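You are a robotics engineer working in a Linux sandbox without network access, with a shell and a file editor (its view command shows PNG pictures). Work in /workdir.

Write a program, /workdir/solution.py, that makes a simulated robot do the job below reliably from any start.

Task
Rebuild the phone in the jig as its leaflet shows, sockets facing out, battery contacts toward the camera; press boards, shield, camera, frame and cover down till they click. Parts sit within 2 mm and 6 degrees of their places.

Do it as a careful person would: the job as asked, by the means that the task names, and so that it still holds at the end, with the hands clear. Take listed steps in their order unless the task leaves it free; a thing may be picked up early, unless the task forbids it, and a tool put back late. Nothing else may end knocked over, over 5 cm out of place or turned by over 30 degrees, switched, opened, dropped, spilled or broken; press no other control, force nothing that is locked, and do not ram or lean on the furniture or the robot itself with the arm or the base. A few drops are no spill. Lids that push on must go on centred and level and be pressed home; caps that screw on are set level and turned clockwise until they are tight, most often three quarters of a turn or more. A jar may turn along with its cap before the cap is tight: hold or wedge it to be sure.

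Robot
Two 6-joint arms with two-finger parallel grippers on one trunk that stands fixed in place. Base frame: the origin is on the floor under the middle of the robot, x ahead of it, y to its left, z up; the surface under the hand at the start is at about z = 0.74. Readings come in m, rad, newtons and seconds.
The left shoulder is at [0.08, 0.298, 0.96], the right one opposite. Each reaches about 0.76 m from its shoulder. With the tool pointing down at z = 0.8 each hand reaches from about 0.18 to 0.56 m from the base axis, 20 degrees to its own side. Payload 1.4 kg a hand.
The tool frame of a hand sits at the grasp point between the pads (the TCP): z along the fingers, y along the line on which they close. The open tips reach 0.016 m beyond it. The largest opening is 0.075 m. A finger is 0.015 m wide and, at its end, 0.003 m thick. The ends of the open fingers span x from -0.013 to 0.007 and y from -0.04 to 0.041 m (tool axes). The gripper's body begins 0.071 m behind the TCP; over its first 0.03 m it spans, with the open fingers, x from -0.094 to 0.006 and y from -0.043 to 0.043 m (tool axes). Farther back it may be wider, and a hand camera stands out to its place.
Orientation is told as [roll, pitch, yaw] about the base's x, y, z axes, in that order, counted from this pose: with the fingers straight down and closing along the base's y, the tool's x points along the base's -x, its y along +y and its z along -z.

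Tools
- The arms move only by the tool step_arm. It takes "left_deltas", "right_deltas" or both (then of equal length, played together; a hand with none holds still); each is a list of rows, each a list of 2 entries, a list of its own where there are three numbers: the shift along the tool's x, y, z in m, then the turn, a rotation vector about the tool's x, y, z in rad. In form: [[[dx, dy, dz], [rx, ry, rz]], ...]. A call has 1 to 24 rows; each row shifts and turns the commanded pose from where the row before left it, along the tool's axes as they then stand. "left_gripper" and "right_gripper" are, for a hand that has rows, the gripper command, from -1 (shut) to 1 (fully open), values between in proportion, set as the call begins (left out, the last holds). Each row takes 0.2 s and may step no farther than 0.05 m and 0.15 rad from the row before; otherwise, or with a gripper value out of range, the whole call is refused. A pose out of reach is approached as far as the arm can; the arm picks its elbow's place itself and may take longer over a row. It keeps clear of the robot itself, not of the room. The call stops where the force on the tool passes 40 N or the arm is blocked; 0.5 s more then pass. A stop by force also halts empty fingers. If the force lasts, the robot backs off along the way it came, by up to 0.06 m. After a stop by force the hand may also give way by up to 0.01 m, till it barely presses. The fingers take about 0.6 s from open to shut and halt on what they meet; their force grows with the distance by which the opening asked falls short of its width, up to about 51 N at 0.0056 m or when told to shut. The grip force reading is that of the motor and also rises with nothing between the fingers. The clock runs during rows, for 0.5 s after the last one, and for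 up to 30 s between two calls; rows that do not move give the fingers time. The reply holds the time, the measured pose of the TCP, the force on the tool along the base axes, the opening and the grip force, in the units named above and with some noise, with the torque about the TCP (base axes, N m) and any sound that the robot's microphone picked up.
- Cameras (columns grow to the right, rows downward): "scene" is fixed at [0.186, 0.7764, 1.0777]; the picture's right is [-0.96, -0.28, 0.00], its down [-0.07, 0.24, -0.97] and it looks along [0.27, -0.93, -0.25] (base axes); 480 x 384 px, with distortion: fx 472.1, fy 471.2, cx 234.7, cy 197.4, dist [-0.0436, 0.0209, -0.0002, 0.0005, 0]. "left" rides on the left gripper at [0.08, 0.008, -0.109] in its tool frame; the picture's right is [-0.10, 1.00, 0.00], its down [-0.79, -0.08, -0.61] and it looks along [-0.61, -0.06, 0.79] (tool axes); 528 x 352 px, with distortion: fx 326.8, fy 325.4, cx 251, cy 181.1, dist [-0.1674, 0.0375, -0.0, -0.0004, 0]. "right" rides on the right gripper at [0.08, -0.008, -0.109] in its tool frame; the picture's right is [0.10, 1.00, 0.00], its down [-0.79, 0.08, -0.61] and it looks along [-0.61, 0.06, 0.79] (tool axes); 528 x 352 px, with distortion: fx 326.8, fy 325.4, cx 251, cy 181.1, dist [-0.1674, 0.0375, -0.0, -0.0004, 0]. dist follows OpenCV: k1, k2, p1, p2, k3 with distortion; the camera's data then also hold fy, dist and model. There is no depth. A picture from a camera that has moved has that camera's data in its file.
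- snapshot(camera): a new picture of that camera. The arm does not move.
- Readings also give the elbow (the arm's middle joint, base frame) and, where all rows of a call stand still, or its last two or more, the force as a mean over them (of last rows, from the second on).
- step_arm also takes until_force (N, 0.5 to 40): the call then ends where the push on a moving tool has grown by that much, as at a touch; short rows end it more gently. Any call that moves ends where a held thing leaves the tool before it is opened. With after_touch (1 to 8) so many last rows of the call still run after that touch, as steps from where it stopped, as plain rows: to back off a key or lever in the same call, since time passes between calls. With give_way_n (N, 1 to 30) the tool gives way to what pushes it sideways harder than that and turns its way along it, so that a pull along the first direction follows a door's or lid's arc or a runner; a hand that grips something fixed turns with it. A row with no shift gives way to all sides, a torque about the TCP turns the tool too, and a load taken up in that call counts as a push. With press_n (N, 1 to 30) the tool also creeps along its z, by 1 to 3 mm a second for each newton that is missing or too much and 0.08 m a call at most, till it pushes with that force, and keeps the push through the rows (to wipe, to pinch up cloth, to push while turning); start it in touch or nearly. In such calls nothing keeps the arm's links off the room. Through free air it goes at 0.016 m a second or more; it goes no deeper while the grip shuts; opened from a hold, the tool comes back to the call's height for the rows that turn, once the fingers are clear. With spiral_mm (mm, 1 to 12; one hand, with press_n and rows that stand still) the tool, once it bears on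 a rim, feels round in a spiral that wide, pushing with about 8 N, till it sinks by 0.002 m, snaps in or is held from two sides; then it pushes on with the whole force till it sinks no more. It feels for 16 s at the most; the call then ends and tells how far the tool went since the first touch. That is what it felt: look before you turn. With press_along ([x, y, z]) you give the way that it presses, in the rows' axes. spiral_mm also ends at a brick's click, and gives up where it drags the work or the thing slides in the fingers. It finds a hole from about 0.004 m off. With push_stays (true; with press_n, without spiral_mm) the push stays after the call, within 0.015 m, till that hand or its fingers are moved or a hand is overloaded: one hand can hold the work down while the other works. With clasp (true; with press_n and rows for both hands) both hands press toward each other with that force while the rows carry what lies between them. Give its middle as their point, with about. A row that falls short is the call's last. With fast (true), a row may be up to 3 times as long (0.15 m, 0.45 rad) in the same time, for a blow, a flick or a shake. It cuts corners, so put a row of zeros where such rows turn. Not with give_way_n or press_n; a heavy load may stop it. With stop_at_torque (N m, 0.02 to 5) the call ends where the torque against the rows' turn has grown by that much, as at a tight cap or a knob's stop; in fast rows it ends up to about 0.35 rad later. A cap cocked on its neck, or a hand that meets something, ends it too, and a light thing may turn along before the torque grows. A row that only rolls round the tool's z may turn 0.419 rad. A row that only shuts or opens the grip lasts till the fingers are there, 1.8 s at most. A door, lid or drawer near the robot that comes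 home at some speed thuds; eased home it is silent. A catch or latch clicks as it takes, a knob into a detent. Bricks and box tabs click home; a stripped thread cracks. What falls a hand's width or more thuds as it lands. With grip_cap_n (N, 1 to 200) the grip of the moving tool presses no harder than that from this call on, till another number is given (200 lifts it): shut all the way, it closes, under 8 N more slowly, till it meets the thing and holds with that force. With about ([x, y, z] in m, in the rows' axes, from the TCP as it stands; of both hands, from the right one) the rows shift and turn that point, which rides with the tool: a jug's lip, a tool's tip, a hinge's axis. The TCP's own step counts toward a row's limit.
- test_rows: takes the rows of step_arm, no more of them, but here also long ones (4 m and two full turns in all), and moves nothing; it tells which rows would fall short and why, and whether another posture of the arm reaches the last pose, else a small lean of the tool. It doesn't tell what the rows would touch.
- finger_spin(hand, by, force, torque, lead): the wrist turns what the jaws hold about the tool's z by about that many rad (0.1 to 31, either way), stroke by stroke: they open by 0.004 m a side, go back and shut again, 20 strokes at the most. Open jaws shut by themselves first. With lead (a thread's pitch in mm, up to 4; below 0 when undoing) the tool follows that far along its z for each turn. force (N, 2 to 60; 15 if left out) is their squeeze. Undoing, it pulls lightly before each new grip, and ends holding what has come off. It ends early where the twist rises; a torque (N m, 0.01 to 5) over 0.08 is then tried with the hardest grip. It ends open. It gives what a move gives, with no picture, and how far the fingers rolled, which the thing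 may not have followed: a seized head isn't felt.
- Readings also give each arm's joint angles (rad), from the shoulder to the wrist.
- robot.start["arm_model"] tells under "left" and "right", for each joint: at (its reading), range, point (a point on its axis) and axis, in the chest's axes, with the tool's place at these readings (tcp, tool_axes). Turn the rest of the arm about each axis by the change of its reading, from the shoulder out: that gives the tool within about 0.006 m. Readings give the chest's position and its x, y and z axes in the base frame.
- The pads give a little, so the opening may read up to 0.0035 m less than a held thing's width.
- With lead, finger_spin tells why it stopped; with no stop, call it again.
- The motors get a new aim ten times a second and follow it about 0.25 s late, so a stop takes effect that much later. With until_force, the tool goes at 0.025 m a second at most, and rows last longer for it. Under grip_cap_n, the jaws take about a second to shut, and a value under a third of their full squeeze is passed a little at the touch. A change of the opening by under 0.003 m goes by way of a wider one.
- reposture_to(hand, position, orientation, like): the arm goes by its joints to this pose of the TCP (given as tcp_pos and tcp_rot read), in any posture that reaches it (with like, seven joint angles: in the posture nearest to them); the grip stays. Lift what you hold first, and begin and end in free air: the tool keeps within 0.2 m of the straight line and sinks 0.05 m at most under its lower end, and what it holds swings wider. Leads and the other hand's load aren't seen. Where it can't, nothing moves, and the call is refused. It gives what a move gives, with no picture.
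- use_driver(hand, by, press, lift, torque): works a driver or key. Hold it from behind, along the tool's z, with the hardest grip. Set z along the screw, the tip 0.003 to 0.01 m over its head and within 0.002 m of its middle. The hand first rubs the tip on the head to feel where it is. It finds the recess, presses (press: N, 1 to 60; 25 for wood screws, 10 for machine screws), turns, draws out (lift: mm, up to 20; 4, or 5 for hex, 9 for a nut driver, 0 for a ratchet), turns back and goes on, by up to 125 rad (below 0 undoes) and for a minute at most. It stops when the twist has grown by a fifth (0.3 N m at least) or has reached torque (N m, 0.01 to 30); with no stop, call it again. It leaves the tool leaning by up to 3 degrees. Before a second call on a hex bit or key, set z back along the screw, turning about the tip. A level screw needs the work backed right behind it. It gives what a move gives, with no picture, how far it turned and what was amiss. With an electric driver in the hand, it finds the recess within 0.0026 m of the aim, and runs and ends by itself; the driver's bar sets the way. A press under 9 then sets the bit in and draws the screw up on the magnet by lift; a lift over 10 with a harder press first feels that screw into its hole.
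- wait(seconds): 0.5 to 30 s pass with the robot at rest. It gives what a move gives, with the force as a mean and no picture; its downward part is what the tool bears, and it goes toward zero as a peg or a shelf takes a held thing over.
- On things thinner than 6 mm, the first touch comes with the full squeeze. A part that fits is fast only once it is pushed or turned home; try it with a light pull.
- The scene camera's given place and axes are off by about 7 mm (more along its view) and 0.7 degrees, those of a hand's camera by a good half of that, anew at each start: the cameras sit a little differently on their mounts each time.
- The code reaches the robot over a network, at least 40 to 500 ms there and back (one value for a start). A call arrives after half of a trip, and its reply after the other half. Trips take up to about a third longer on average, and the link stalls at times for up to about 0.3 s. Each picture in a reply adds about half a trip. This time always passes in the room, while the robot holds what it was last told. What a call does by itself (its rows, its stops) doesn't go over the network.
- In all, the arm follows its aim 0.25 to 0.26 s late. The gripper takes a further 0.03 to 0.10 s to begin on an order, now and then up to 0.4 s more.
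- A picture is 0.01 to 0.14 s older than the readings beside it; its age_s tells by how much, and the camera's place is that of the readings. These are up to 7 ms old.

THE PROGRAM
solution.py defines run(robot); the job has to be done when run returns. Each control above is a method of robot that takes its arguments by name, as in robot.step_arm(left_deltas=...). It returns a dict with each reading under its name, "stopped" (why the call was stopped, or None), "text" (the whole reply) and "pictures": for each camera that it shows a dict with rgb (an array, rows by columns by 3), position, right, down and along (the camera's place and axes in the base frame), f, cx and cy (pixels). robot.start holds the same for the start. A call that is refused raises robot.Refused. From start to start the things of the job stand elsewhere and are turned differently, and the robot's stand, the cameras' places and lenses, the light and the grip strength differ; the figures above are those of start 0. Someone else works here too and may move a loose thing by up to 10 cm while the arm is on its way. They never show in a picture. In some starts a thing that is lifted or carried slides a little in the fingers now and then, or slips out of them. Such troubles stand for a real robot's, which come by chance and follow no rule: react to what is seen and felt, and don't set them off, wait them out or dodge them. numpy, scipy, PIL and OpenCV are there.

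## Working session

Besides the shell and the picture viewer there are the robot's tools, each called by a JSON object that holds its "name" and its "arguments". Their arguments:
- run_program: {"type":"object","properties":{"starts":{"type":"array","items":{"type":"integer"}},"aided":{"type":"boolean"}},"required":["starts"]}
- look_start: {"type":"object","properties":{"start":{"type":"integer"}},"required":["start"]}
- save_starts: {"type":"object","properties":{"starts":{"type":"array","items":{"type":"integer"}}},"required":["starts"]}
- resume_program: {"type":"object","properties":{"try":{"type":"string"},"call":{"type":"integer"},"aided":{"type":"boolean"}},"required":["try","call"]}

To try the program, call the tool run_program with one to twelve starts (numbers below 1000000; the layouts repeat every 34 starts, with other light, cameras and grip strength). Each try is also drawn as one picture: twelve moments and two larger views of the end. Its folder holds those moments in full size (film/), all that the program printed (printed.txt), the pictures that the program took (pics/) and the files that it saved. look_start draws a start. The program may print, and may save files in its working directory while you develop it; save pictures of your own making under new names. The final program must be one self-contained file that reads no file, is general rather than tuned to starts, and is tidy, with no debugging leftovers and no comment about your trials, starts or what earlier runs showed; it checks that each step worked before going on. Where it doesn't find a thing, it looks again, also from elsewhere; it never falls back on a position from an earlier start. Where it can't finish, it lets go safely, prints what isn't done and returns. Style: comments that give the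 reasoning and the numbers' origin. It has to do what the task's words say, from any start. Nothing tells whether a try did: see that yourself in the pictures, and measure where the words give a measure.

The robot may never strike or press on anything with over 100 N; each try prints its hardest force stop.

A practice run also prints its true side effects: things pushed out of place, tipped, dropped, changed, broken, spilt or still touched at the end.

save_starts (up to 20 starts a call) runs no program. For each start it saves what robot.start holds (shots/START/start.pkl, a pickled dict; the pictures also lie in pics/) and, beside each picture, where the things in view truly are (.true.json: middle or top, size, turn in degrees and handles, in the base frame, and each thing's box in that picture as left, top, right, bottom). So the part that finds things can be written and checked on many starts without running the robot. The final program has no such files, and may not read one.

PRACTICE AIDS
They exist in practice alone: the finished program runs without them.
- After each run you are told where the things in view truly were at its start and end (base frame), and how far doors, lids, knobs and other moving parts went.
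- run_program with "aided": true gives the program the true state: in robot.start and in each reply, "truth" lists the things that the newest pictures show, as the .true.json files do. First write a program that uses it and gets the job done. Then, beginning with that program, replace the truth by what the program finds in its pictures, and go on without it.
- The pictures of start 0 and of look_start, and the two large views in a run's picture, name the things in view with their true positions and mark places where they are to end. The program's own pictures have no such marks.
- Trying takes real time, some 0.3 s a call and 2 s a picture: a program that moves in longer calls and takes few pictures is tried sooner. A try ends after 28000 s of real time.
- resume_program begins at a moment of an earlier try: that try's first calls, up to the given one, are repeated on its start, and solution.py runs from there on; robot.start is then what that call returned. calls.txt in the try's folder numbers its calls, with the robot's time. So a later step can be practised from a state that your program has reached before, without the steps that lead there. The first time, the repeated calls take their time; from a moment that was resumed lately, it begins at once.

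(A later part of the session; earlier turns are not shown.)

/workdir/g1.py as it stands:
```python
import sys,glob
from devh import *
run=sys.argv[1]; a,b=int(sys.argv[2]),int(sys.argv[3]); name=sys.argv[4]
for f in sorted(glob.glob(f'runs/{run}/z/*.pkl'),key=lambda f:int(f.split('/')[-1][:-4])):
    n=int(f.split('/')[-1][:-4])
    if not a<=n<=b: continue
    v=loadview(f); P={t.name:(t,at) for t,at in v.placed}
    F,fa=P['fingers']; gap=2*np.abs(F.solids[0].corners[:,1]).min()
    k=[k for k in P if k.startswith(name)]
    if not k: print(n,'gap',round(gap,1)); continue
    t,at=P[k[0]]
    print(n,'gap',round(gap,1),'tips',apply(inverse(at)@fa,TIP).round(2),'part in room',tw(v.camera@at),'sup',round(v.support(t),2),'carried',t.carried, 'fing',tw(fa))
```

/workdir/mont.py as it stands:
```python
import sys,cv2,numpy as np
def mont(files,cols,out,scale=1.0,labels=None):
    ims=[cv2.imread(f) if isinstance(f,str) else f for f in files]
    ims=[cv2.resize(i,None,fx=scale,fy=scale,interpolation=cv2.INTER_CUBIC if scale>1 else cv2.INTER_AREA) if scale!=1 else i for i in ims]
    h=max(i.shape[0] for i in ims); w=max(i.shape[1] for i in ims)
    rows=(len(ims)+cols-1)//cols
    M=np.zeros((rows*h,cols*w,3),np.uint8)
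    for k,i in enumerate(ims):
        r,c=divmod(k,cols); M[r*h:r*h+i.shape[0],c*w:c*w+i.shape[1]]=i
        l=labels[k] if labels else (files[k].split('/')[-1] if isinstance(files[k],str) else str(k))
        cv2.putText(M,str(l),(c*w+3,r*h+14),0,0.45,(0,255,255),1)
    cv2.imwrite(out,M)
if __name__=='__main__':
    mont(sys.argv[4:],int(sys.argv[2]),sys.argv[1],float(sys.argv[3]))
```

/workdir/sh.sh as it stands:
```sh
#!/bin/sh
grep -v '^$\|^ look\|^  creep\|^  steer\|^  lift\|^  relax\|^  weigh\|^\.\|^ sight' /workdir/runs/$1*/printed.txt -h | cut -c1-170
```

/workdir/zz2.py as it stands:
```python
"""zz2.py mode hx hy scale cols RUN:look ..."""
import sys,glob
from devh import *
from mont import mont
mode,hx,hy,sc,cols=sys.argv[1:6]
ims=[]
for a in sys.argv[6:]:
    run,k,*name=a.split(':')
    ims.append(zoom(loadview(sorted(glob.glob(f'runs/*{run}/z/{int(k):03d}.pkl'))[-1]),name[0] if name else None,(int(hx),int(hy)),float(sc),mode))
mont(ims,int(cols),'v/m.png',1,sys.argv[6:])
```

View /workdir/v/m.png

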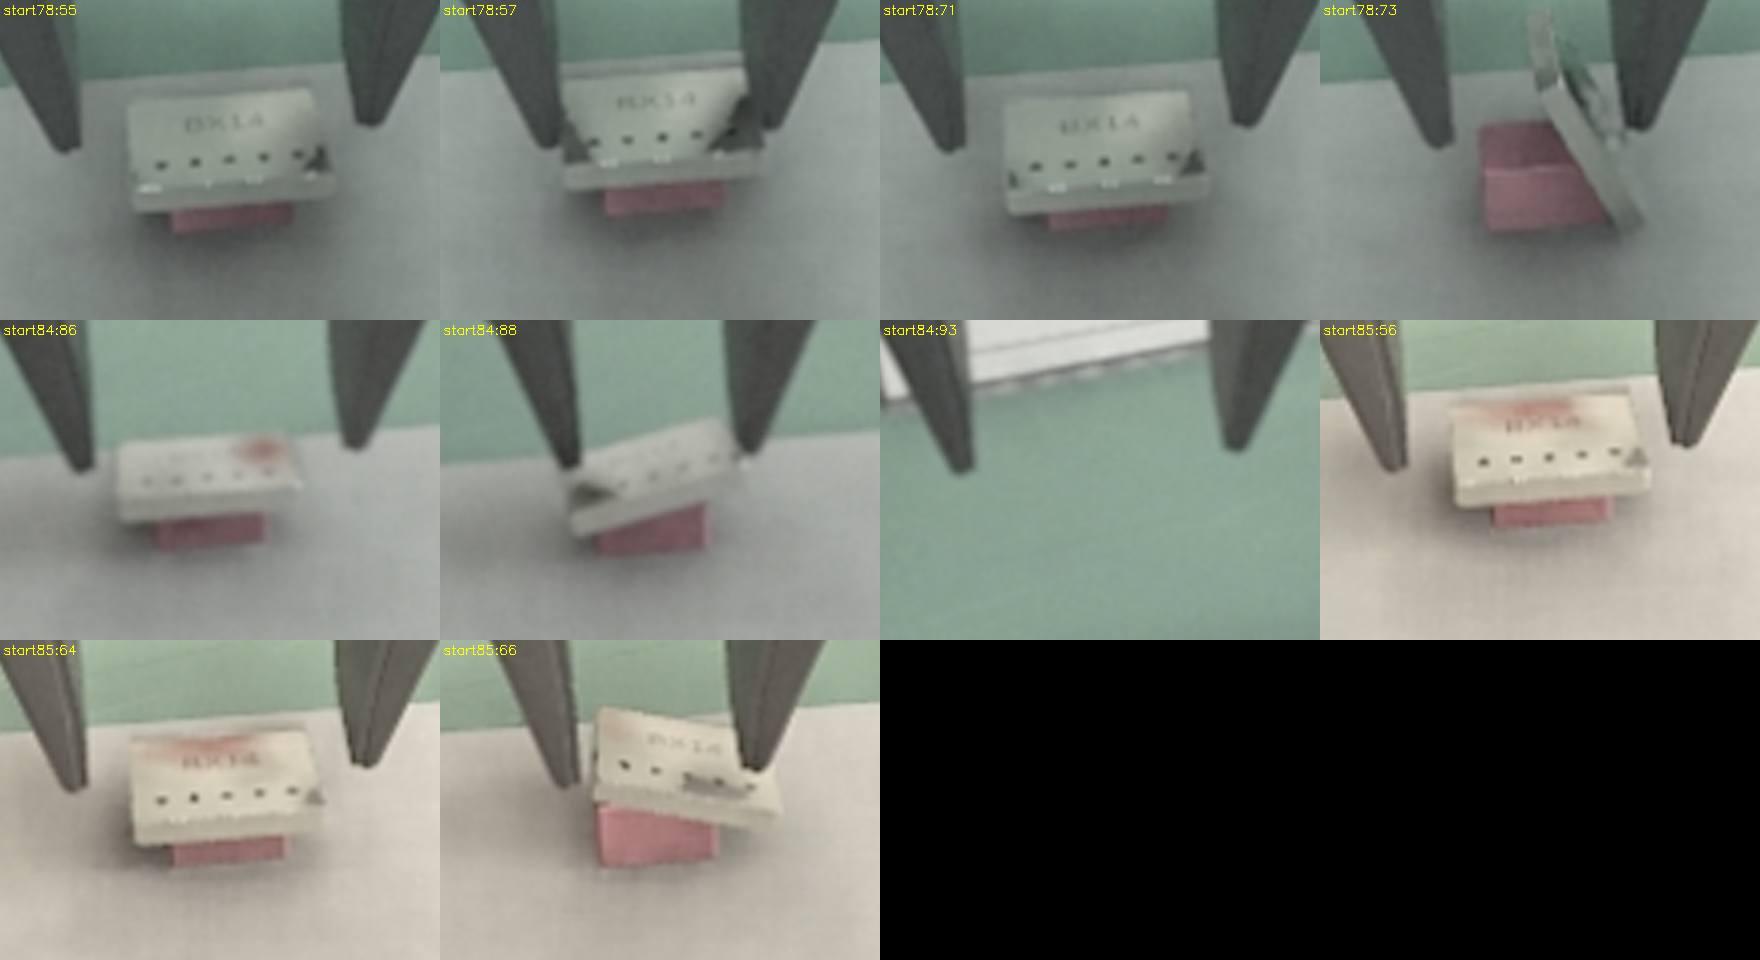

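```bash
cd /workdir; grep -h '"shield", shield_shape' old/*.py | cut -c1-170 | uniq -c; ls old; for d in runs/04* runs/05*; do f=$d/printed.txt; [ -f $f ] && awk -v d=$d '/^=====/{on=($2=="shield")} on && /^(pick|picked|no good|rubbed|hover|INSPECT|NUDGE|SETDOWN|TOUCH|   \[.*heard)/{print d, substr($0,1,150)}' $f; done | cut -c6-175
```

```text
      1         Part("shield", shield_shape(), pose((34, 56, 12)), (-11, 23.6, 5), (20.3, 16.3), (0.1, 1.6), 1.6, 0, press=(0, 0, 2.7)),
      3         Part("shield", shield_shape(), pose((34, 56, 12)), (-11, 23.6, 5), (20.3, 16.3), (0.1, 1.6), 1.6, press=(0, 0, 2.7)),
      2         Part("shield", shield_shape(), pose((34, 56, 12)), (-11, 23.6, 5.45), (20.3, 16.3), (0.1, 1.6), 1.9, press=(0, 0, 2.65)),
      2         Part("shield", shield_shape(), pose((34, 56, 12)), (-11, 23.6, 5.45), (20.3, 16.3), (0.9, 2.1), 1.9, press=(0, 0, 2.65)),
prog_025.py
prog_034.py
prog_037.py
prog_038.py
prog_039.py
prog_041.py
prog_054.py
prog_055.py
src_025
src_039
src_040
src_043
src_a
t1.py
t10.py
t11.py
t12.py
t13.py
t14.py
t15.py
t16.py
t17.py
t18.py
t19.py
t2.py
t20.py
t21.py
t22.py
t23.py
t3.py
t4.py
t5.py
t6.py
t7.py
t8.py
t9.py
tab.py
040_start36 pick[311] shield left 0 25
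040_start36 picked[342] tip [-0.4  2.2  1. ] rot [ 0.8  0.5 -0.1] 19.6
040_start36 pick[348] shield left 0 35
040_start36 pick[352] shield left 0 35
040_start36 pick[356] shield left 0 35
040_start36 pick[360] shield left 0 35
043_start38 pick[38] shield right 0 45
043_start38 picked[65] tip [ 0.2 -2.   1.5] rot [ 0.1 -0.6 -0.1] 19.5
043_start38 hover[92]  edge [ 0.3 -0.1  4.7  1.   1.5  1.1] F [-5.9 -3.7  0.6] tips [ 0.1 -2.2  1.1] 19.5
043_start38 rubbed[110]  edge [ 0.2 -0.   1.2 -2.   0.5  0.2] F [ 1.3 -0.3  1.6] tips [ 0.  -1.8  1.4] 19.5
043_start38    [111] t=148.1  ['heard: snap']
043_start38    [112] t=149.3  ['heard: pop, pop']
043_start38 INSPECT[118] shield [-0.6 -0.5  1.   1.1  0.4  1.5] sd [0.2 0.2 0.2 0.5 0.6 0.6] True 2
043_start38 TOUCH[118] logic board
043_start38    [130] t=171.1  ['heard: snap']
043_start38 TOUCH[141] shield
043_start55 pick[79] shield left 0 45
043_start55 picked[103] tip [ 0.  -1.5  1.4] rot [-0.4 -0.8 -0. ] 19.7
043_start55 hover[122]  edge [-1.   0.8  5.1 -1.   0.9 -1.1] F [ 0.1 -1.1 -0.9] tips [-0.1 -1.5  1.6] 19.7
043_start55    [153] t=236.6  ['heard: snap']
043_start55 rubbed[153]  edge [0.6 0.7 1.  0.1 0.1 0.5] F [ 0.5 -0.2  1.9] tips [-0.  -1.6  1.5] 19.7
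043_start55 INSPECT[160] shield [ 0.2  0.1 -0.1  0.2 -0.   0.7] sd [0.2 0.3 0.2 0.5 0.6 1. ] True 0
052_start38 pick[38] shield right 0 45
052_start38 picked[60] tip [-0.2 -1.2  1.2] rot [-0.7  0.3  0. ] 19.8
052_start38 hover[80]  edge [ 1.1 -0.4  4.1  1.7  1.4  0.8] F [-3.6 -2.3  0.8] tips [-0.2 -1.3  1. ] 19.8
052_start38    [88] t=129.0  ['heard: snap']
052_start38 rubbed[88]  edge [ 0.2  0.4 -0.2 -3.   1.2  1.2] F [-4.7 -2.6  0.2] tips [-0.2 -1.4  1.5] 19.8
052_start38 INSPECT[97] shield [ 0.  -0.1  0.1  0.8  0.6  2.1] sd [0.2 0.3 0.3 0.6 0.7 0.7] True 0
055_start49 pick[39] shield left 0 30
055_start49 picked[54] tip [-0.2 -0.6  1.1] rot [ 1.7 -0.4  1.5] 19.8
055_start49 hover[74]  edge [ 0.6 -0.3  4.9  0.3  0.3  0.1] F [-5.5  2.4  0.5] tips [-0.1 -0.7  0.9] 19.8
055_start49 rubbed[80]  edge [ 0.3 -0.5  1.1  0.5  0.4  0.3] F [-4.8  1.9  0.7] tips [-0.1 -0.7  0.9] 19.8
055_start49    [81] t=95.9  ['heard: snap']
055_start49 INSPECT[90] shield [-0.  -0.1  0.  -0.3  0.1  0.9] sd [0.2 0.3 0.3 0.6 0.7 0.7] True 0
055_start64 pick[44] shield left 0 30
055_start64 picked[74] tip [-0.1 -0.5  1.6] rot [ 0.9 -0.8  0.9] 19.8
055_start64 pick[77] shield left 0 30
055_start64 picked[98] tip [-0.5  0.6  1.3] rot [-1.1 -0.7 -0.4] 19.3
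055_start64 hover[108]  edge [-0.1 -0.5  3.6 -0.4  0.1  0. ] F [-2.7  1.9  0.4] tips [-0.2  0.3  1.5] 19.3
055_start64 hover[206]  edge [-0.   0.4  2.6 -0.5  0.1 -0. ] F [ 4.  -0.9  1.1] tips [-0.3 -1.   1.7] 19.3
055_start64 rubbed[271]  edge [-0.4  0.6  0.8  1.5 -0.2 -0.1] F [-5.   1.8  5.4] tips [-0.3 -1.5  2. ] 19.3
055_start64 INSPECT[285] shield [-1.5 -3.2 -0.4  2.2  1.7  0.5] sd [0.2 0.3 0.2 0.6 0.7 0.8] False 0
055_start64 pick[285] shield left 0 30
055_start64 no good hold of the shield
055_start64 pick[319] shield left 0 30
055_start64 picked[355] tip [0.8 1.5 2. ] rot [-7.9  1.   0.2] 19.8
055_start64 hover[417]  edge [-0.2 -0.5  3.8  1.5 -0.9  0.1] F [-0.8  1.   0.6] tips [0.8 2.1 1.6] 20.0
055_start64 rubbed[423]  edge [-0.2  0.7  0.3  1.3 -0.9  0.1] F [-3.1  0.7  0.4] tips [0.9 2.2 1.5] 20.0
055_start64 INSPECT[436] shield [-1.6 -1.2 -0.2  3.6 -4.3  1.7] sd [0.2 0.3 0.2 0.6 0.7 0.8] False 0
055_start64 NUDGE[436]
055_start64 TOUCH[436] shield
055_start64 INSPECT[472] shield [-1.6 -1.  -0.6  3.1  0.2  1.6] sd [0.2 0.3 0.2 0.5 0.8 0.8] False 0
055_start64 pick[472] shield left 0 30
055_start64 no good hold of the shield
055_start64 pick[498] shield left 0 30
055_start64 no good hold of the shield
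055_start64 pick[525] shield left 0 30
055_start64 picked[543] tip [-0.4  1.7  1.9] rot [-11.4   0.9  -1.1] 19.8
055_start64 hover[543]  edge [-1.  -0.4 27.1 12.2 -1.8 -2.5] F [-0.2 -0.3 -2. ] tips [-0.4  1.7  1.9] 19.8
055_start64 SETDOWN[543]
055_start64 pick[557] shield left 0 30
055_start64 picked[573] tip [0.5 0.2 1.2] rot [1.2 0.1 0.8] 19.6
055_start64 hover[584]  edge [-0.3 -0.8  6.1 -0.6  0.2 -0.2] F [-2.1  0.9 -1.3] tips [0.  0.3 2.1] 19.6
055_start64 rubbed[629]  edge [-0.1  0.2  0.6 -4.7 -0.1 -0.2] F [0.  0.4 1.5] tips [-0.1  0.2  2.1] 19.6
055_start64 INSPECT[642] shield [-1.6  0.1  0.3  2.3 -1.6  0.4] sd [0.2 0.2 0.2 0.5 0.7 0.7] False 0
055_start64 NUDGE[642]
055_start64 TOUCH[642] shield
055_start64 INSPECT[679] shield [-1.4 -0.5  1.6  1.9 -1.1  0.6] sd [0.2 0.2 0.2 0.5 0.6 0.6] False 0
055_start64 pick[679] shield left 0 30
055_start64 picked[711] tip [-0.1  0.5  0.9] rot [-2.2  2.1 -0.3] 19.6
055_start64 hover[738]  edge [ 0.1 -0.5  5.1 10.8 -0.9 -0.5] F [0.2 0.3 0.5] tips [-0.2  1.1  1.7] 19.6
055_start64 SETDOWN[738]
057_start78 pick[43] shield left 0 25
057_start78 no good hold of the shield
057_start78 pick[61] shield left 0 25
057_start78 no good hold of the shield
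057_start78 pick[77] shield left 0 25
057_start78 pick[90] shield left 0 25
057_start78 pick[125] shield left 0 25
057_start79 pick[45] shield left 0 50
057_start79 picked[80] tip [ 0.3 -0.6  1.6] rot [-0.6 -0.1 -0.7] 19.8
057_start79 hover[89]  edge [ 0.1 -0.   3.2 -0.9 -0.1  0.3] F [-4.7  4.1  0.2] tips [ 0.  -0.9  1.8] 19.8
057_start79    [111] t=138.8  ['heard: snap']
057_start79 rubbed[111]  edge [ 0.2  0.2  0.5  1.6  0.3 -0.1] F [-1.6  0.7  1.6] tips [-0.  -1.   1.8] 19.8
057_start79    [113] t=142.4  ['heard: pop']
057_start79 INSPECT[120] shield [0.3 0.  1.2 0.6 0.4 0.2] sd [0.2 0.3 0.1 0.4 0.5 0.8] True 1
057_start79 TOUCH[120] logic board
057_start79    [142] t=186.0  ['heard: snap']
057_start80 pick[56] shield right 0 40
057_start80 picked[75] tip [ 0.2 -2.4  1.3] rot [ 0.6  1.2 -2.4] 19.5
057_start80 hover[86]  edge [ 0.8  0.9  3.5  0.5 -0.5  0. ] F [-2.4 -0.8  1.3] tips [ 0.1 -1.9  0.8] 19.5
057_start80    [109] t=159.3  ['heard: snap']
057_start80 rubbed[109]  edge [ 0.8  1.5 -0.3  1.7  0.1 -0. ] F [-2.4 -2.9  0.5] tips [-0.1 -2.4  0.7] 19.5
057_start80 INSPECT[118] shield [-0.4  0.5 -0.4 -0.1  0.2 -0.2] sd [0.2 0.4 0.3 0.5 0.7 0.9] True 0
057_start82 pick[54] shield left 0 45
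057_start82 picked[78] tip [ 0.1 -0.4  1.1] rot [-0.5 -0.4 -0.2] 19.5
057_start82 hover[83]  edge [ 0.4  0.1 14.9 -6.2 -0.4 -0. ] F [-7.1  6.4  0.8] tips [ 0.2 -0.7 -2. ] 19.5
057_start82 SETDOWN[83]
057_start82 pick[101] shield left 0 45
057_start82 picked[120] tip [-0.  -0.1  1.5] rot [-1.  -0.5  0. ] 19.8
057_start82 hover[133]  edge [-0.7  0.8  2.8 -0.2  0.   0.3] F [ 1.9 -1.3  1.4] tips [-0.2 -0.9  1.4] 19.8
057_start82 rubbed[141]  edge [-0.1  0.9  0.4  0.6 -0.4 -0. ] F [ 2.  -1.5  1. ] tips [-0.2 -1.1  1.3] 19.8
057_start82    [142] t=164.1  ['heard: snap']
057_start82 INSPECT[152] shield [-0.1 -0.1  0.1  0.1  0.2  0.2] sd [0.2 0.3 0.2 0.5 0.6 0.9] True 0
057_start84 pick[52] shield left 0 35
057_start84 no good hold of the shield
057_start84 pick[91] shield left 0 35
057_start84 pick[96] shield left 0 35
057_start84 pick[112] shield left 0 35
057_start85 pick[39] shield left 0 25
057_start85 no good hold of the shield
057_start85 pick[70] shield left 0 25
057_start85 pick[96] shield left 0 25
057_start85 pick[101] shield left 0 25
```

```bash
cd /workdir; sed -n '/===== buzzer/,/===== earph/p' runs/057_start80/printed.txt | cut -c1-230 | grep -v "^  weigh" | head -70; python3 g1.py 057_start80 205 290 buzzer | cut -c1-130
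```

```text
===== buzzer
.ck 191 t=253.9 real=352
pick[191] buzzer right 0 35
 look[193] r 0.2s q0.85 d [ 0.1  0.4  0.9  0.2 -0.   0. ] whi0.84 buz0.75 ear0.92 por0.79 spe0.94 fin0.76
  creep[197] (-3.7 6.6 24.6) (1.2 -2.0 1.0) (1.5 -2.1 0.5) (-0.7 1.7 1.4) rot [0.7 0.4 0. ]
 look[198] r 0.2s q0.80 d [-0.2  0.3  0.3  0.1  0.   0.1] whi0.77 buz0.80 ear0.89 por0.75 spe0.92 fin0.77
  creep[208] (-0.8 1.7 8.7) (-1.1 2.3 5.9) (1.5 -2.5 -3.1) (1.5 -2.6 -3.1) (-0.1 0.4 -1.6) (0.2 0.1 -1.5) (0.1 0.1 -1.3) (0.1 0.1 -1.5) (0.2 0.1 -1.3) (0.2 -0.1 -1.3) (0.6 0.2 -1.2) rot [ 0.3 -0.1 -0.1]
 look[209] r 0.2s q0.76 d [ 0.4 -0.7 -0.4 -0.   0.   0. ] whi0.71 buz0.77 ear0.90 por0.70 spe0.92 fin0.78
  creep[214] (1.6 0.2 -1.7) (1.7 -1.5 -2.1) (1.3 -1.2 -1.3) (1.4 -0.6 -1.4) (0.8 -0.9 -1.2) (-0.5 0.6 0.4) rot [ 0.4 -0.  -0. ]
 look[215] r 0.2s q0.77 d [ 0.5 -0.7 -0.5 -0.1  0.1 -0. ] whi0.72 buz0.79 ear0.89 por0.71 spe0.92 fin0.78
   [216] t=283.8 stopped in row 2 (right hand): the held thing left the tool; the commanded pose is now the measured one []
stopped in row 2 (right hand): the held thing left the tool; the commanded pose is now the measured one
RECOVER[216] 10.5
   TRUTH[216] buzzer xy [-151.2 -170.7] yaw 13.0 tilt 0 [0.754, 0.759] chassis [0.573, -0.052, 0.767] -90.0
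   [217] t=285.1 stopped in row 1 (right hand): the held thing left the tool; the commanded pose is now the measured one []
stopped in row 1 (right hand): the held thing left the tool; the commanded pose is now the measured one
RECOVER[217] 8.4
   TRUTH[217] buzzer xy [-158.2 -152.7] yaw 16.0 tilt 180 [0.746, 0.751] chassis [0.573, -0.052, 0.767] -90.0
  lift[220] F-1.0 (1.1 1.2 2.2|-2.5) (3.6 4.1 12.7|-1.2) (1.9 2.2 32.2|-1.1)
pick[220] buzzer right 0 35
 look[222] r 0.3s q0.83 d [ 0.6 -0.1  1.1  0.2 -0.1 -0.1] whi0.83 buz0.49 ear0.92 por0.79 spe0.95 fin0.76
  creep[227] (-1.8 -1.2 15.6) (-3.8 0.7 6.4) (-2.2 2.1 4.2) (-1.6 1.7 2.4) (-1.5 1.4 1.7) rot [ 0.5  0.4 -0.1]
 look[228] r 0.5s q0.79 d [ 0.3 -0.   0.4  0.1 -0.1 -0.1] whi0.77 buz0.46 ear0.91 por0.77 spe0.89 fin0.78
  creep[238] (-2.6 6.1 9.2) (0.4 3.3 2.5) (0.5 2.3 1.0) (1.6 -0.0 -2.3) (2.4 -0.9 -2.5) (1.5 -1.8 -2.8) (1.2 -1.6 -1.4) (0.1 -0.8 -1.2) (0.1 -0.8 -1.0) (-0.3 0.3 -1.7) (-0.3 0.3 -1.6) rot [-1.1 -0.1 -0.1]
 look[239] r 0.5s q0.76 d [ 0.8 -0.5 -0.6 -0.1  0.1 -0.1] whi0.73 buz0.41 ear0.91 por0.72 spe0.93 fin0.77
  creep[245] (0.7 2.7 -2.3) (2.3 0.2 -3.5) (2.4 -0.0 -3.3) (2.2 -0.7 -3.5) (-0.5 -2.1 -3.3) (-1.1 -1.5 -2.1) (-0.2 -0.0 0.3) rot [-1.3 -0.6 -0.6]
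 look[246] r 0.2s q0.75 d [ 0.2 -0.2 -0.2  0.   0.   0. ] whi0.71 buz0.45 ear0.90 por0.75 spe0.91 fin0.78
  creep[256] (-0.3 -1.7 0.6) (-0.0 -1.4 0.5) (-0.7 0.1 1.4) (-0.7 0.1 1.5) (-2.3 -0.4 1.5) (-2.1 0.2 1.8) (-1.7 1.8 1.9) (-0.6 2.4 1.8) (-0.6 2.5 2.1) (0.1 -0.2 -0.1) (0.0 -0.1 -0.1) rot [-1.5 -0.7 -0.3]
 look[257] r 0.1s q0.75 d [-0.1 -0.1  0.5  0.  -0.   0. ] whi0.72 buz0.38 ear0.90 por0.73 spe0.93 fin0.77
 look[259] r 0.2s q0.76 d [ 0.3 -0.1  0.1 -0.   0.  -0. ] whi0.72 buz0.52 ear0.92 por0.74 spe0.94 fin0.81
no good hold of the buzzer
RECOVER[260] 18.9
   TRUTH[260] buzzer xy [-158.2 -152.7] yaw 16.0 tilt 180 [0.746, 0.751] chassis [0.573, -0.052, 0.767] -90.0
  lift[262] F0.0 (2.4 3.0 9.2|-1.8) (0.7 0.7 26.8|-3.0)
pick[262] buzzer right 0 35
 look[264] r 0.4s q0.83 d [ 0.4 -0.3 -0.8 -0.  -0.1 -0.1] whi0.85 buz0.54 ear0.91 por0.76 spe0.95 fin0.75
  creep[267] (-6.2 3.9 22.5) (-0.3 -2.6 2.1) (-0.9 0.6 0.1) rot [ 0.5  0.2 -0. ]
 look[268] r 0.3s q0.78 d [-0.1 -0.3  0.3  0.   0.   0. ] whi0.75 buz0.45 ear0.89 por0.74 spe0.94 fin0.77
  creep[273] (-0.4 4.9 7.8) (0.4 3.8 5.5) (0.9 -0.1 -0.7) (1.0 -0.2 -0.7) (1.0 -0.2 -0.8) (0.7 0.7 -0.5) rot [-0.6  0.3  0.2]
 look[274] r 0.2s q0.75 d [ 0.6 -0.2  0.1  0.  -0.1 -0. ] whi0.71 buz0.31 ear0.92 por0.74 spe0.96 fin0.78
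 look[275] r 0.2s q0.75 d [ 0.2 -0.2 -0.  -0.  -0.  -0. ] whi0.71 buz0.35 ear0.93 por0.73 spe0.96 fin0.78
 look[277] r 0.2s q0.76 d [ 0.3  0.3  0.2  0.1 -0.1  0. ] whi0.71 buz0.57 ear0.91 por0.74 spe0.95 fin0.82
  lift[281] F0.5 (0.7 0.8 0.7|-2.7) (1.4 1.0 5.4|-0.8) (3.0 3.0 16.0|-2.0) (1.2 1.2 31.6|-1.6)
picked[281] tip [1.  0.4 0.7] rot [-1.8 -0.8 -0.3] 9.6
.ck 281 t=353.6 real=447
 look[283] r 0.4s q0.59 d [-0.3 -0.9  0.3  0.1  0.2 -0.1] jig0.70 cha0.56 fin0.74 buz0.12
.look[283]  edge [-4.6 -1.8 51.5  0.8  0.6 -0.1] F [-2.8 -0.8 -0.1] tips [ 1.  -0.2  0.7] 9.6
  creep[294] (-1.9 1.7 9.5) (-0.6 2.2 5.1) (1.3 -1.1 -2.3) (1.4 -1.0 -3.0) (1.6 -1.2 -2.8) (1.4 -1.0 -5.6) (1.0 -1.8 -5.6) (-1.1 3.2 4.5) (-0.2 2.3 2.2) (0.1 0.9 4.0) (0.1 1.5 3.1) rot [-0.5 -0.1  0. ]
 look[295] r 0.5s q0.69 d [-0.4  0.7 -0.2  0.1 -0.   0.1] jig0.64 cha0.69 fin0.76 buz0.06
.look[295]  edge [-0.9  1.4 12.1 -0.4 -0.1  0.3] F [-5.7 -3.3  1.2] tips [ 1.  -0.2  0.7] 9.6
  creep[297] (-0.8 1.3 8.4) (-0.4 -0.6 2.5) (-0.3 -0.8 0.6) rot [-0.8 -0.1  0. ]
 look[298] r 0.8s q0.67 d [-0.1 -0.1 -0.2  0.1 -0.   0. ] jig0.64 cha0.67 fin0.77 buz0.32
.look[298]  edge [-0.2 -1.2  0.7 -1.7  0.   0.1] F [1.9 0.3 2.4] tips [1.  0.  4.2] 9.6
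  creep[308] (-0.2 -1.2 -3.2) (-0.6 -0.1 -2.9) (-0.1 -0.4 -3.1) (0.1 -1.0 -3.7) (1.7 -1.0 -3.6) (1.7 -1.2 -3.3) (1.3 -0.3 -2.9) (1.1 0.0 -2.5) (1.2 -0.2 -3.2) (0.1 -0.4 -2.0) (-0.3 -0.2 -0.0) rot [-1.1 -0.2 -0.1]
 look[309] r 0.5s q0.67 d [-0.4  0.3 -0.9  0.   0.   0. ] jig0.64 cha0.67 fin0.77 buz0.11
.look[309]  edge [-0.6 -0.6  2.9 -1.1 -0.3 -0.1] F [-2.5 -2.3 -0.6] tips [ 1.  -0.   4.2] 9.6
hover[309]  edge [-0.6 -0.6  2.9 -1.1 -0.3 -0.1] F [-2.5 -2.3 -0.6] tips [ 1.  -0.   4.2] 9.6
 look[315] r 0.7s q0.67 d [-0.1  0.2 -0.4  0.1 -0.   0. ] jig0.69 cha0.67 fin0.68 buz0.15
.look[315]  edge [ 0.7 -1.2 -1.5 -1.  -0.5 -0.4] F [ 3.   1.5 -0.4] tips [ 1.  -0.   4.2] 9.6
  steer[315] (-0.6 -0.6 2.9|2.1 -2.7 -0.6) (-0.8 -0.1 3.6|-1.6 4.4 -1.8) (-1.1 -0.2 3.3|-0.6 0.1 -0.4) (-0.3 1.1 3.2|1.1 -2.2 -0.2) (0.1 -0.1 0.4|-5.4 11.5 -1.4) (0.9 -1.3 -1.4|-1.3 3.1 -0.4)
rubbed[315]  edge [ 0.7 -1.2 -1.5 -1.  -0.5 -0.4] F [ 3.   1.5 -0.4] tips [ 1.  -0.   4.2] 9.6
  lift[318] F0.8 (4.3 1.6 11.6|-1.6) (4.8 1.9 30.8|-1.8)
 look[320] r 0.4s q0.72 d [-0.8  0.8 -1.2  0.2  0.   0.1] jig0.74 cha0.73 buz0.26 fin0.74
 look[322] r 0.4s q0.70 d [-0.1  0.3  0.7  0.2 -0.  -0. ] jig0.70 cha0.71 buz0.33 fin0.83
 look[324] r 0.5s q0.74 d [-0.1  2.1  1.3  0.5  0.1  0.2] jig0.69 cha0.76 buz0.13 fin0.75
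 look[326] r 0.3s q0.73 d [-0.5  1.8 -0.7  0.4  0.4 -0.1] jig0.65 cha0.74 buz0.32 fin0.74
INSPECT[326] buzzer [-0.   0.1  0.   0.2 -0.  -0. ] sd [0.3 0.4 0.1 1.  1.  2. ] False 0
   TRUTH[326] buzzer xy [-158.2 -152.7] yaw 16.0 tilt 180 [0.746, 0.751] chassis [0.573, -0.052, 0.767] -90.0
The buzzer lies 0.1 mm and 0.2 degrees off its place.
===== earphone socket
209 gap 18.6 tips [ 1.64 -0.34 -0.56] part in room [450.5  85.  753.9   0.1  -0.  -72.2] sup 0.77 carried False fing [ -0.3   0.8 
215 gap 18.6 tips [0.17 0.1  1.05] part in room [450.6  85.  753.9   0.1  -0.  -72.2] sup 0.79 carried False fing [ -0.3   0.7 131
222 gap 18.3 tips [ 2.29 -8.98 43.07] part in room [456.7  88.3 754.    0.1   0.1 -72.2] sup 0.49 carried False fing [ -0.3   0.7 
228 gap 18.3 tips [-2.48  5.56 10.22] part in room [452.5  85.9 753.9   0.3   0.1 -70.2] sup 0.46 carried False fing [ -0.3   0.7 
239 gap 18.3 tips [ 0.79  2.1  -1.31] part in room [450.4  85.6 753.8   0.8   0.2 -70.2] sup 0.41 carried False fing [ -0.3   0.7 
246 gap 18.3 tips [-0.07 -2.09  1.65] part in room [451.5  86.2 753.4   1.    0.1 -68.1] sup 0.45 carried False fing [ -0.3   0.7 
257 gap 18.3 tips [-0.11 -1.21  1.7 ] part in room [452.   86.1 753.2   1.2   0.  -67.2] sup 0.38 carried False fing [ -0.3   0.7 
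259 gap 9.0 tips [-0.05 -2.15  1.53] part in room [452.1  85.9 753.2   1.3  -0.1 -67.2] sup 0.52 carried False fing [ -0.3   0.8 1
264 gap 18.9 tips [-2.09 -5.55 45.13] part in room [458.4  87.5 753.3   1.4   0.1 -66.9] sup 0.54 carried False fing [ -0.3   0.8 
268 gap 18.9 tips [-0.75  4.46  8.8 ] part in room [454.   86.1 753.    1.8   0.4 -66.8] sup 0.45 carried False fing [ -0.3   0.8 
274 gap 18.9 tips [0.91 0.27 1.05] part in room [454.4  86.1 752.7   1.7   0.3 -66.3] sup 0.31 carried False fing [ -0.3   0.8 131
275 gap 18.9 tips [0.86 0.02 1.2 ] part in room [454.6  86.2 752.5   1.5   0.3 -66.6] sup 0.35 carried False fing [ -0.3   0.8 131
277 gap 9.6 tips [ 1.   -0.16  0.7 ] part in room [453.8  85.8 752.5   1.5   0.3 -66.6] sup 0.57 carried False fing [ -0.3   0.7 1
283 gap 9.6 tips [ 0.93 -0.27  0.66] part in room [619.4 -57.4 819.2   0.6  -0.1 -85.9] sup 0.12 carried True fing [ -0.3   0.7 13
```

```bash
cd /workdir; sed -n '/===== buzzer/,/===== earph/p' runs/057_start82/printed.txt | cut -c1-230 | grep -v "^  weigh" | head -90
```

```text
===== buzzer
.ck 222 t=259.2 real=355
pick[222] buzzer right 0 40
 look[224] r 0.2s q0.80 d [-2.3  2.8 -0.8  0.1  0.1  0.2] whi0.78 buz0.73 ear0.87 por0.79 spe0.92 fin0.74
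  creep[227] (0.3 4.2 21.4) (0.0 2.0 13.0) (0.0 -1.7 1.6) rot [ 0.4  0.1 -0.3]
 look[228] r 0.2s q0.74 d [ 1.2 -0.8  0.5  0.   0.  -0.2] whi0.67 buz0.78 ear0.86 por0.70 spe0.92 fin0.76
  creep[238] (1.6 -1.1 9.2) (1.1 -1.7 1.9) (0.6 -2.8 -0.7) (-0.2 -0.9 -1.2) (-1.1 1.2 0.7) (-1.0 1.0 -0.3) (-0.3 -1.1 -2.0) (-0.6 -0.8 -1.1) (-0.7 -0.9 -1.3) (-0.8 -0.9 -1.6) (-0.8 -0.5 -1.4) rot [ 0.8 -0.   0.4]
 look[239] r 0.2s q0.67 d [ 0.1 -0.9 -0.3 -0.   0.  -0.1] whi0.58 buz0.77 ear0.86 por0.71 spe0.92 fin0.75
  creep[240] (-0.2 -0.9 -1.7) (0.1 -0.2 -0.5) rot [ 0.8 -0.1  0.2]
 look[241] r 0.2s q0.69 d [-0.   0.1 -0.2  0.   0.1  0. ] whi0.62 buz0.79 ear0.80 por0.70 spe0.92 fin0.75
 look[243] r 0.2s q0.69 d [-0.  -0.1 -0.2  0.   0.   0. ] whi0.61 buz0.67 ear0.83 por0.71 spe0.92 fin0.81
   [244] t=280.3 stopped in row 1 (right hand): the held thing left the tool; the commanded pose is now the measured one []
stopped in row 1 (right hand): the held thing left the tool; the commanded pose is now the measured one
RECOVER[244] 10.200000000000001
   TRUTH[244] buzzer xy [-169.2 -120.7] yaw 20.0 tilt 1 [0.754, 0.759] chassis [0.573, -0.052, 0.767] -90.0
  lift[247] F0.7 (0.9 0.8 2.7|-1.9) (3.6 3.7 13.9|-1.3) (3.4 3.2 31.7|-2.8)
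.ck 247 t=282.9 real=381
 look[249] r 0.3s q0.66 d [ 0.6 -1.   0.8  0.   0.1 -0.1] jig0.68 cha0.66 fin0.84 buz0.73
.look[249]  edge [-4.3  0.4 54.1  1.   0.6  1. ] F [-4.2 -1.9  0.8] tips [-0.1 -0.2  0.8] 10.2
  creep[251] (-1.0 -0.8 6.3) (-0.8 -0.7 1.4) rot [-0.5 -0.2  0.1]
 look[252] r 0.3s q0.69 d [-0.2  0.4 -0.3  0.   0.   0.1] jig0.62 cha0.69 fin0.80 buz0.72
.look[252]  edge [-1.3 -0.9 10.4 -0.4 -0.2  0.1] F [-2.4 -1.   1.2] tips [-0.1 -0.2  0.8] 10.2
  creep[255] (-1.4 -0.9 6.5) (-1.8 0.8 3.6) (-0.7 1.6 1.7) (-0.1 0.6 0.5) rot [-0.1 -0.1 -0.6]
 look[256] r 0.3s q0.66 d [ 0.2 -1.  -1.5  0.   0.   0. ] jig0.59 cha0.66 fin0.78 buz0.76
.look[256]  edge [ 0.6  0.8  2.8 -0.1  0.1 -0.5] F [4.4 4.1 0.4] tips [-0.1 -0.2  0.9] 10.2
hover[256]  edge [ 0.6  0.8  2.8 -0.1  0.1 -0.5] F [4.4 4.1 0.4] tips [-0.1 -0.2  0.9] 10.2
 look[259] r 0.5s q0.68 d [ 0.4  0.4  1.1  0.1 -0.1  0. ] jig0.61 cha0.68 fin0.75 buz0.78
.look[259]  edge [ 1.3  0.6  1.8 -0.3 -0.1 -0.4] F [-3.2 -1.8  1.2] tips [-0.1 -0.2  0.9] 10.2
  steer[259] (0.6 0.8 2.8|-4.0 4.5 0.4) (2.1 0.2 0.7|-0.3 1.3 -0.5) (2.1 0.2 0.3|1.7 -3.2 1.2)
 look[265] r 0.5s q0.68 d [ 0.1 -0.2 -0.2  0.  -0.  -0. ] jig0.60 cha0.68 fin0.76 buz0.73
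.look[265]  edge [ 1.1  0.9  1.6  0.7 -0.1 -0.3] F [-0.8  0.4  1.2] tips [-0.1 -0.2  0.9] 10.2
  steer[265] (1.3 0.6 1.8|1.7 -3.2 1.2) (1.4 0.4 1.7|3.1 -7.9 2.5) (0.7 0.4 1.7|2.3 -4.1 1.3) (0.6 0.7 1.7|1.5 -5.7 1.3) (0.9 0.7 1.7|-1.3 -0.1 1.9) (1.0 0.8 1.8|-0.4 -0.8 1.2)
 look[271] r 0.5s q0.68 d [ 0.4 -0.4  0.4 -0.  -0.1 -0.1] jig0.62 cha0.69 fin0.76 buz0.71
.look[271]  edge [ 1.1  0.9  1.4  1.9 -0.1 -0.3] F [-4.1 -1.3  2.9] tips [-0.1 -0.2  0.9] 10.2
  steer[271] (1.1 0.9 1.6|-0.4 -0.8 1.2) (0.9 0.7 1.3|-1.0 0.0 2.0) (0.8 0.8 1.1|2.7 -5.8 1.4) (0.6 0.6 1.1|1.2 -2.5 1.8) (0.6 0.6 1.0|1.0 -2.2 2.5) (0.6 0.4 1.0|1.2 -4.1 2.9)
 look[277] r 0.5s q0.69 d [ 0.1 -0.2 -0.  -0.1 -0.  -0. ] jig0.60 cha0.70 fin0.76 buz0.61
.look[277]  edge [-0.3 -0.4  0.8  2.6  0.4  0.2] F [1.9 0.5 2.4] tips [-0.2 -0.3  0.8] 10.2
  steer[277] (1.1 0.9 1.4|1.2 -4.1 2.9) (1.3 1.0 1.6|-0.3 1.9 2.9) (-0.3 0.4 1.4|-0.1 -1.3 1.1) (-0.3 0.3 1.2|1.8 -3.3 1.2) (-0.3 0.3 1.2|1.5 -3.4 1.5) (-1.1 -0.4 1.0|-0.4 1.9 2.4)
rubbed[277]  edge [-0.3 -0.4  0.8  2.6  0.4  0.2] F [1.9 0.5 2.4] tips [-0.2 -0.3  0.8] 10.2
  relax[278] F2.4 (0.8 -0.2 0.2|-0.2)
   [279] t=310.9  ['heard: pop']
  lift[282] F-1.0 (2.4 1.5 5.7|-1.6) (5.1 3.5 12.8|-0.7) (7.2 4.1 35.1|-1.5)
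 look[284] r 0.3s q0.71 d [-0.2 -0.2 -0.6  0.  -0.   0.1] jig0.70 cha0.71 buz0.67 fin0.78
 look[286] r 0.3s q0.73 d [-0.5  0.5  0.9  0.1  0.1  0. ] jig0.66 cha0.73 buz0.76 fin0.81
INSPECT[286] buzzer [-0.2  0.1  0.1  4.9  4.8 -0. ] sd [0.2 0.2 0.1 0.6 0.6 0.8] False 1
   TRUTH[286] buzzer xy [-0.1  0.3] yaw -8.0 tilt 8 [0.767, 0.774] chassis [0.573, -0.052, 0.767] -90.0
The buzzer lies 0.2 mm and 6.9 degrees off its place.
Something has popped; pressing the camera again.
TOUCH[286] camera
 look[288] r 0.3s q0.58 d [ 0.   0.5  0.1 -0.   0.1 -0. ] jig0.63 cha0.58 fin0.92
  creep[292] (1.4 0.1 15.4) (2.0 1.5 11.7) (2.8 2.0 9.2) (0.2 0.6 1.0) rot [ 0.5 -0.6 -0.1]
 look[293] r 0.3s q0.69 d [-0.1  0.3  0.7  0.  -0.   0.1] jig0.63 cha0.69 fin0.92
  creep[296] (0.2 0.8 5.2) (-1.7 0.6 0.6) (-1.5 0.4 0.1) (0.2 0.9 -0.4) rot [ 0.4 -0.5  0.1]
 look[297] r 0.3s q0.69 d [ 0.   0.1  0.5  0.  -0.1 -0. ] jig0.69 cha0.68 fin0.95
  creep[307] (0.3 0.9 1.8) (0.4 0.7 1.8) (0.3 1.0 2.1) (0.6 0.9 2.1) (0.6 0.8 1.9) (0.6 0.9 1.7) (0.7 1.0 1.3) (1.1 0.7 1.7) (1.0 0.9 1.0) (1.1 1.1 1.3) (0.6 0.8 0.4) rot [ 0.4 -0.8  0.2]
.push[308] [0 0] 3 [-0.7  0.2  5.6]
.push[309] [0 0] 5 [-1.7 -0.4  7.8]
.push[310] [0 0] 8 [-3.6 -0.9 11.2]
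.push[311] [0 0] 11 [-4.9 -2.1 13.4]
  relax[312] F13.4 (3.5 0.6 5.1|0.8)
  lift[316] F13.4 (3.5 0.6 5.1|0.8) (4.1 0.8 6.5|-1.6) (4.4 1.0 11.0|-1.4) (8.2 3.0 23.0|-0.3) (7.3 2.5 38.9|-1.5)
Something has popped; pressing the logic board again.
TOUCH[316] logic board
 look[318] r 0.3s q0.67 d [ 0.3 -0.4 -0.4  0.   0.  -0. ] jig0.69 cha0.67 fin0.92
  creep[321] (5.3 2.5 23.7) (-0.4 0.7 4.7) (-0.8 0.8 0.5) rot [0.5 0.1 0. ]
 look[322] r 0.4s q0.73 d [ 0.5  0.1  0.3  0.  -0.  -0. ] jig0.71 cha0.73 fin0.86
  creep[323] (-0.3 1.0 4.2) (-0.4 0.8 0.9) rot [0.4 0.2 0.1]
 look[324] r 0.3s q0.73 d [ 0.   0.1  0.4  0.  -0.1 -0. ] jig0.76 cha0.73 fin0.85
  creep[334] (-0.5 0.9 3.1) (-0.6 0.5 2.1) (-0.4 0.6 2.1) (-0.3 0.7 1.9) (1.7 1.7 2.0) (1.9 1.6 2.0) (1.9 1.5 1.7) (1.7 1.7 1.7) (1.9 1.1 1.7) (1.8 1.0 1.7) (1.7 1.1 1.8) rot [ 0.3 -0.3  0.2]
.push[335] [0 0] 3 [-0.6  0.1  7. ]
.push[336] [0 0] 5 [0.4 0.9 9.7]
.push[337] [0 0] 8 [-0.7  0.4 11.8]
.push[338] [0 0] 11 [-1.2 -0.6 15. ]
  relax[339] F15.0 (2.9 0.5 3.7|0.4)
  lift[342] F15.0 (2.9 0.5 3.7|0.4) (3.7 0.3 6.2|-2.0) (8.3 1.7 20.5|-1.3) (6.0 0.1 33.6|-1.8)
Something has popped; pressing the shield again.
TOUCH[342] shield
 look[344] r 0.3s q0.64 d [-0.2  0.5  0.6  0.  -0.   0.1] jig0.65 cha0.64 fin0.91
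  creep[349] (3.2 1.6 16.6) (0.3 0.7 2.1) (-2.7 -0.5 -4.6) (-1.9 -0.1 -4.6) (0.2 1.0 -1.1) rot [-0.1  0.5 -0.3]
 look[350] r 0.4s q0.73 d [ 0.  -0.1  0.1  0.1 -0.  -0.1] jig0.70 cha0.73 fin0.84
  creep[354] (0.3 0.7 2.3) (0.2 0.9 2.6) (0.7 1.2 2.9) (1.1 1.6 2.9) (0.4 0.8 0.6) rot [-0.1  0.4 -0.1]
 look[355] r 0.4s q0.72 d [ 0.4  0.2  0.4  0.1 -0.  -0.1] jig0.67 cha0.73 fin0.85
  creep[356] (0.8 0.9 2.7) (-0.3 0.3 0.6) rot [-0.2  0.5 -0. ]
.push[357] [0 0] 3 [ 0.  -1.2  4.7]
.push[358] [0 0] 5 [-0.3 -0.2  6.8]
   [359] t=400.1  ['heard: pop']
.push[359] [0 0] 8 [-1.9  0.1  9.6]
.push[360] [0 0] 11 [-2.7 -1.6 12.2]
  relax[361] F12.2 (4.5 1.5 5.0|0.4)
  lift[364] F12.2 (4.5 1.5 5.0|0.4) (6.1 2.4 7.1|-0.7) (7.2 2.7 15.9|-0.8) (6.9 2.8 33.2|-2.0)
```

```bash
cd /workdir; ./sh.sh 057_start82 | grep -v "^hover\|^rubbed\|^hooked\|^picked" | cut -c1-130 | tail -n +85 | head -90; python3 zz2.py p 60 45 3.5 4 start80:209 start80:215 start80:222 start80:228 start80:259 start80:277 start80:283 start80:322:buzzer start82:241 start82:243 start82:277 start82:286:buzzer
```

```text
TOUCH[740] camera
Something has popped; pressing the port board again.
TOUCH[770] port board
===== speaker
pick[792] speaker right 0 25
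no good hold of the speaker
RECOVER[832] 25.0
   TRUTH[832] speaker xy [-159.  -75.] yaw 28.0 tilt 0 [0.754, 0.759] chassis [0.573, -0.052, 0.767] -90.0
pick[834] speaker right 0 25
no good hold of the speaker
RECOVER[852] 25.0
   TRUTH[852] speaker xy [-160.  -74.] yaw 28.0 tilt 0 [0.754, 0.759] chassis [0.573, -0.052, 0.767] -90.0
pick[855] speaker right 0 25
no good hold of the speaker
RECOVER[868] 25.0
   TRUTH[868] speaker xy [-160.  -74.] yaw 28.0 tilt 0 [0.754, 0.759] chassis [0.573, -0.052, 0.767] -90.0
pick[872] speaker right 0 25
INSPECT[953] speaker [ 0.4 -0.2  0.   0.2  0.1  0.2] sd [0.2 0.2 0.1 0.7 0.8 1. ] False 2
   TRUTH[953] speaker xy [-0.  0.] yaw 0.0 tilt 0 [0.767, 0.772] chassis [0.573, -0.052, 0.767] -90.0
   TRUTH[953] buzzer xy [-0.1 -0.7] yaw -13.0 tilt 0 [0.767, 0.772] chassis [0.573, -0.052, 0.767] -90.0
The speaker lies 0.5 mm and 0.3 degrees off its place.
Something has popped; pressing the port board again.
TOUCH[953] port board
Something has popped; pressing the logic board again.
TOUCH[979] logic board
   [1006] t=1073.4  ['heard: snap']
Something has popped; pressing the shield again.
TOUCH[1012] shield
   [1033] t=1107.6  ['heard: pop']
Something has popped; pressing the camera again.
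TOUCH[1036] camera
Something has popped; pressing the port board again.
TOUCH[1059] port board
===== frame
pick[1080] frame right 0 30
   [1162] t=1237.8  ['heard: snap']
INSPECT[1172] frame [ 0.1 -0.  -0.1 -0.1 -0.2 -0.1] sd [0.2 0.2 0.1 0.1 0.1 0.2] True 2
   TRUTH[1172] frame xy [-0.1  0.1] yaw 0.0 tilt 0 [0.766, 0.774] chassis [0.573, -0.052, 0.767] -90.0
   TRUTH[1172] buzzer xy [-0.1 -0.7] yaw -7.0 tilt 0 [0.767, 0.772] chassis [0.573, -0.052, 0.767] -90.0
The frame has clicked in 0.0 mm and 0.2 degrees off its place.
Something has popped; pressing the frame again.
TOUCH[1172] frame
Something has popped; pressing the camera again.
TOUCH[1201] camera
Something has popped; pressing the frame again.
TOUCH[1223] frame
===== battery
pick[1258] battery right 0 30
INSPECT[1307] battery [-0.3 -0.2  0.5  0.8  0.1  0. ] sd [0.2 0.2 0.2 0.2 0.3 0.3] False 2
   TRUTH[1307] battery xy [-0.6  0.7] yaw 0.0 tilt 0 [0.767, 0.774] chassis [0.573, -0.052, 0.767] -90.0
   TRUTH[1307] buzzer xy [-0.1  0.3] yaw -7.0 tilt 0 [0.767, 0.772] chassis [0.573, -0.052, 0.767] -90.0
The battery lies 0.6 mm and 0.8 degrees off its place.
Something has popped; pressing the frame again.
TOUCH[1307] frame
Something has popped; pressing the camera again.
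TOUCH[1334] camera
Something has popped; pressing the frame again.
TOUCH[1359] frame
===== cover
pick[1395] cover right 0 30
   [1457] t=1561.9  ['heard: snap']
INSPECT[1466] cover [ 0.1 -0.4  0.1 -0.5 -0.5  0.3] sd [0.2 0.2 0.1 0.1 0.2 0.2] True 2
   TRUTH[1466] cover xy [-0.1  0.1] yaw 0.0 tilt 0 [0.771, 0.775] chassis [0.573, -0.052, 0.767] -90.0
   TRUTH[1466] buzzer xy [-0.1 -0.7] yaw -7.0 tilt 0 [0.767, 0.772] chassis [0.573, -0.052, 0.767] -90.0
The cover has clicked in 0.4 mm and 0.8 degrees off its place.
Something has popped; pressing the cover again.
TOUCH[1466] cover
Something has popped; pressing the cover again.
TOUCH[1499] cover
END calls 1530 real 2129
```

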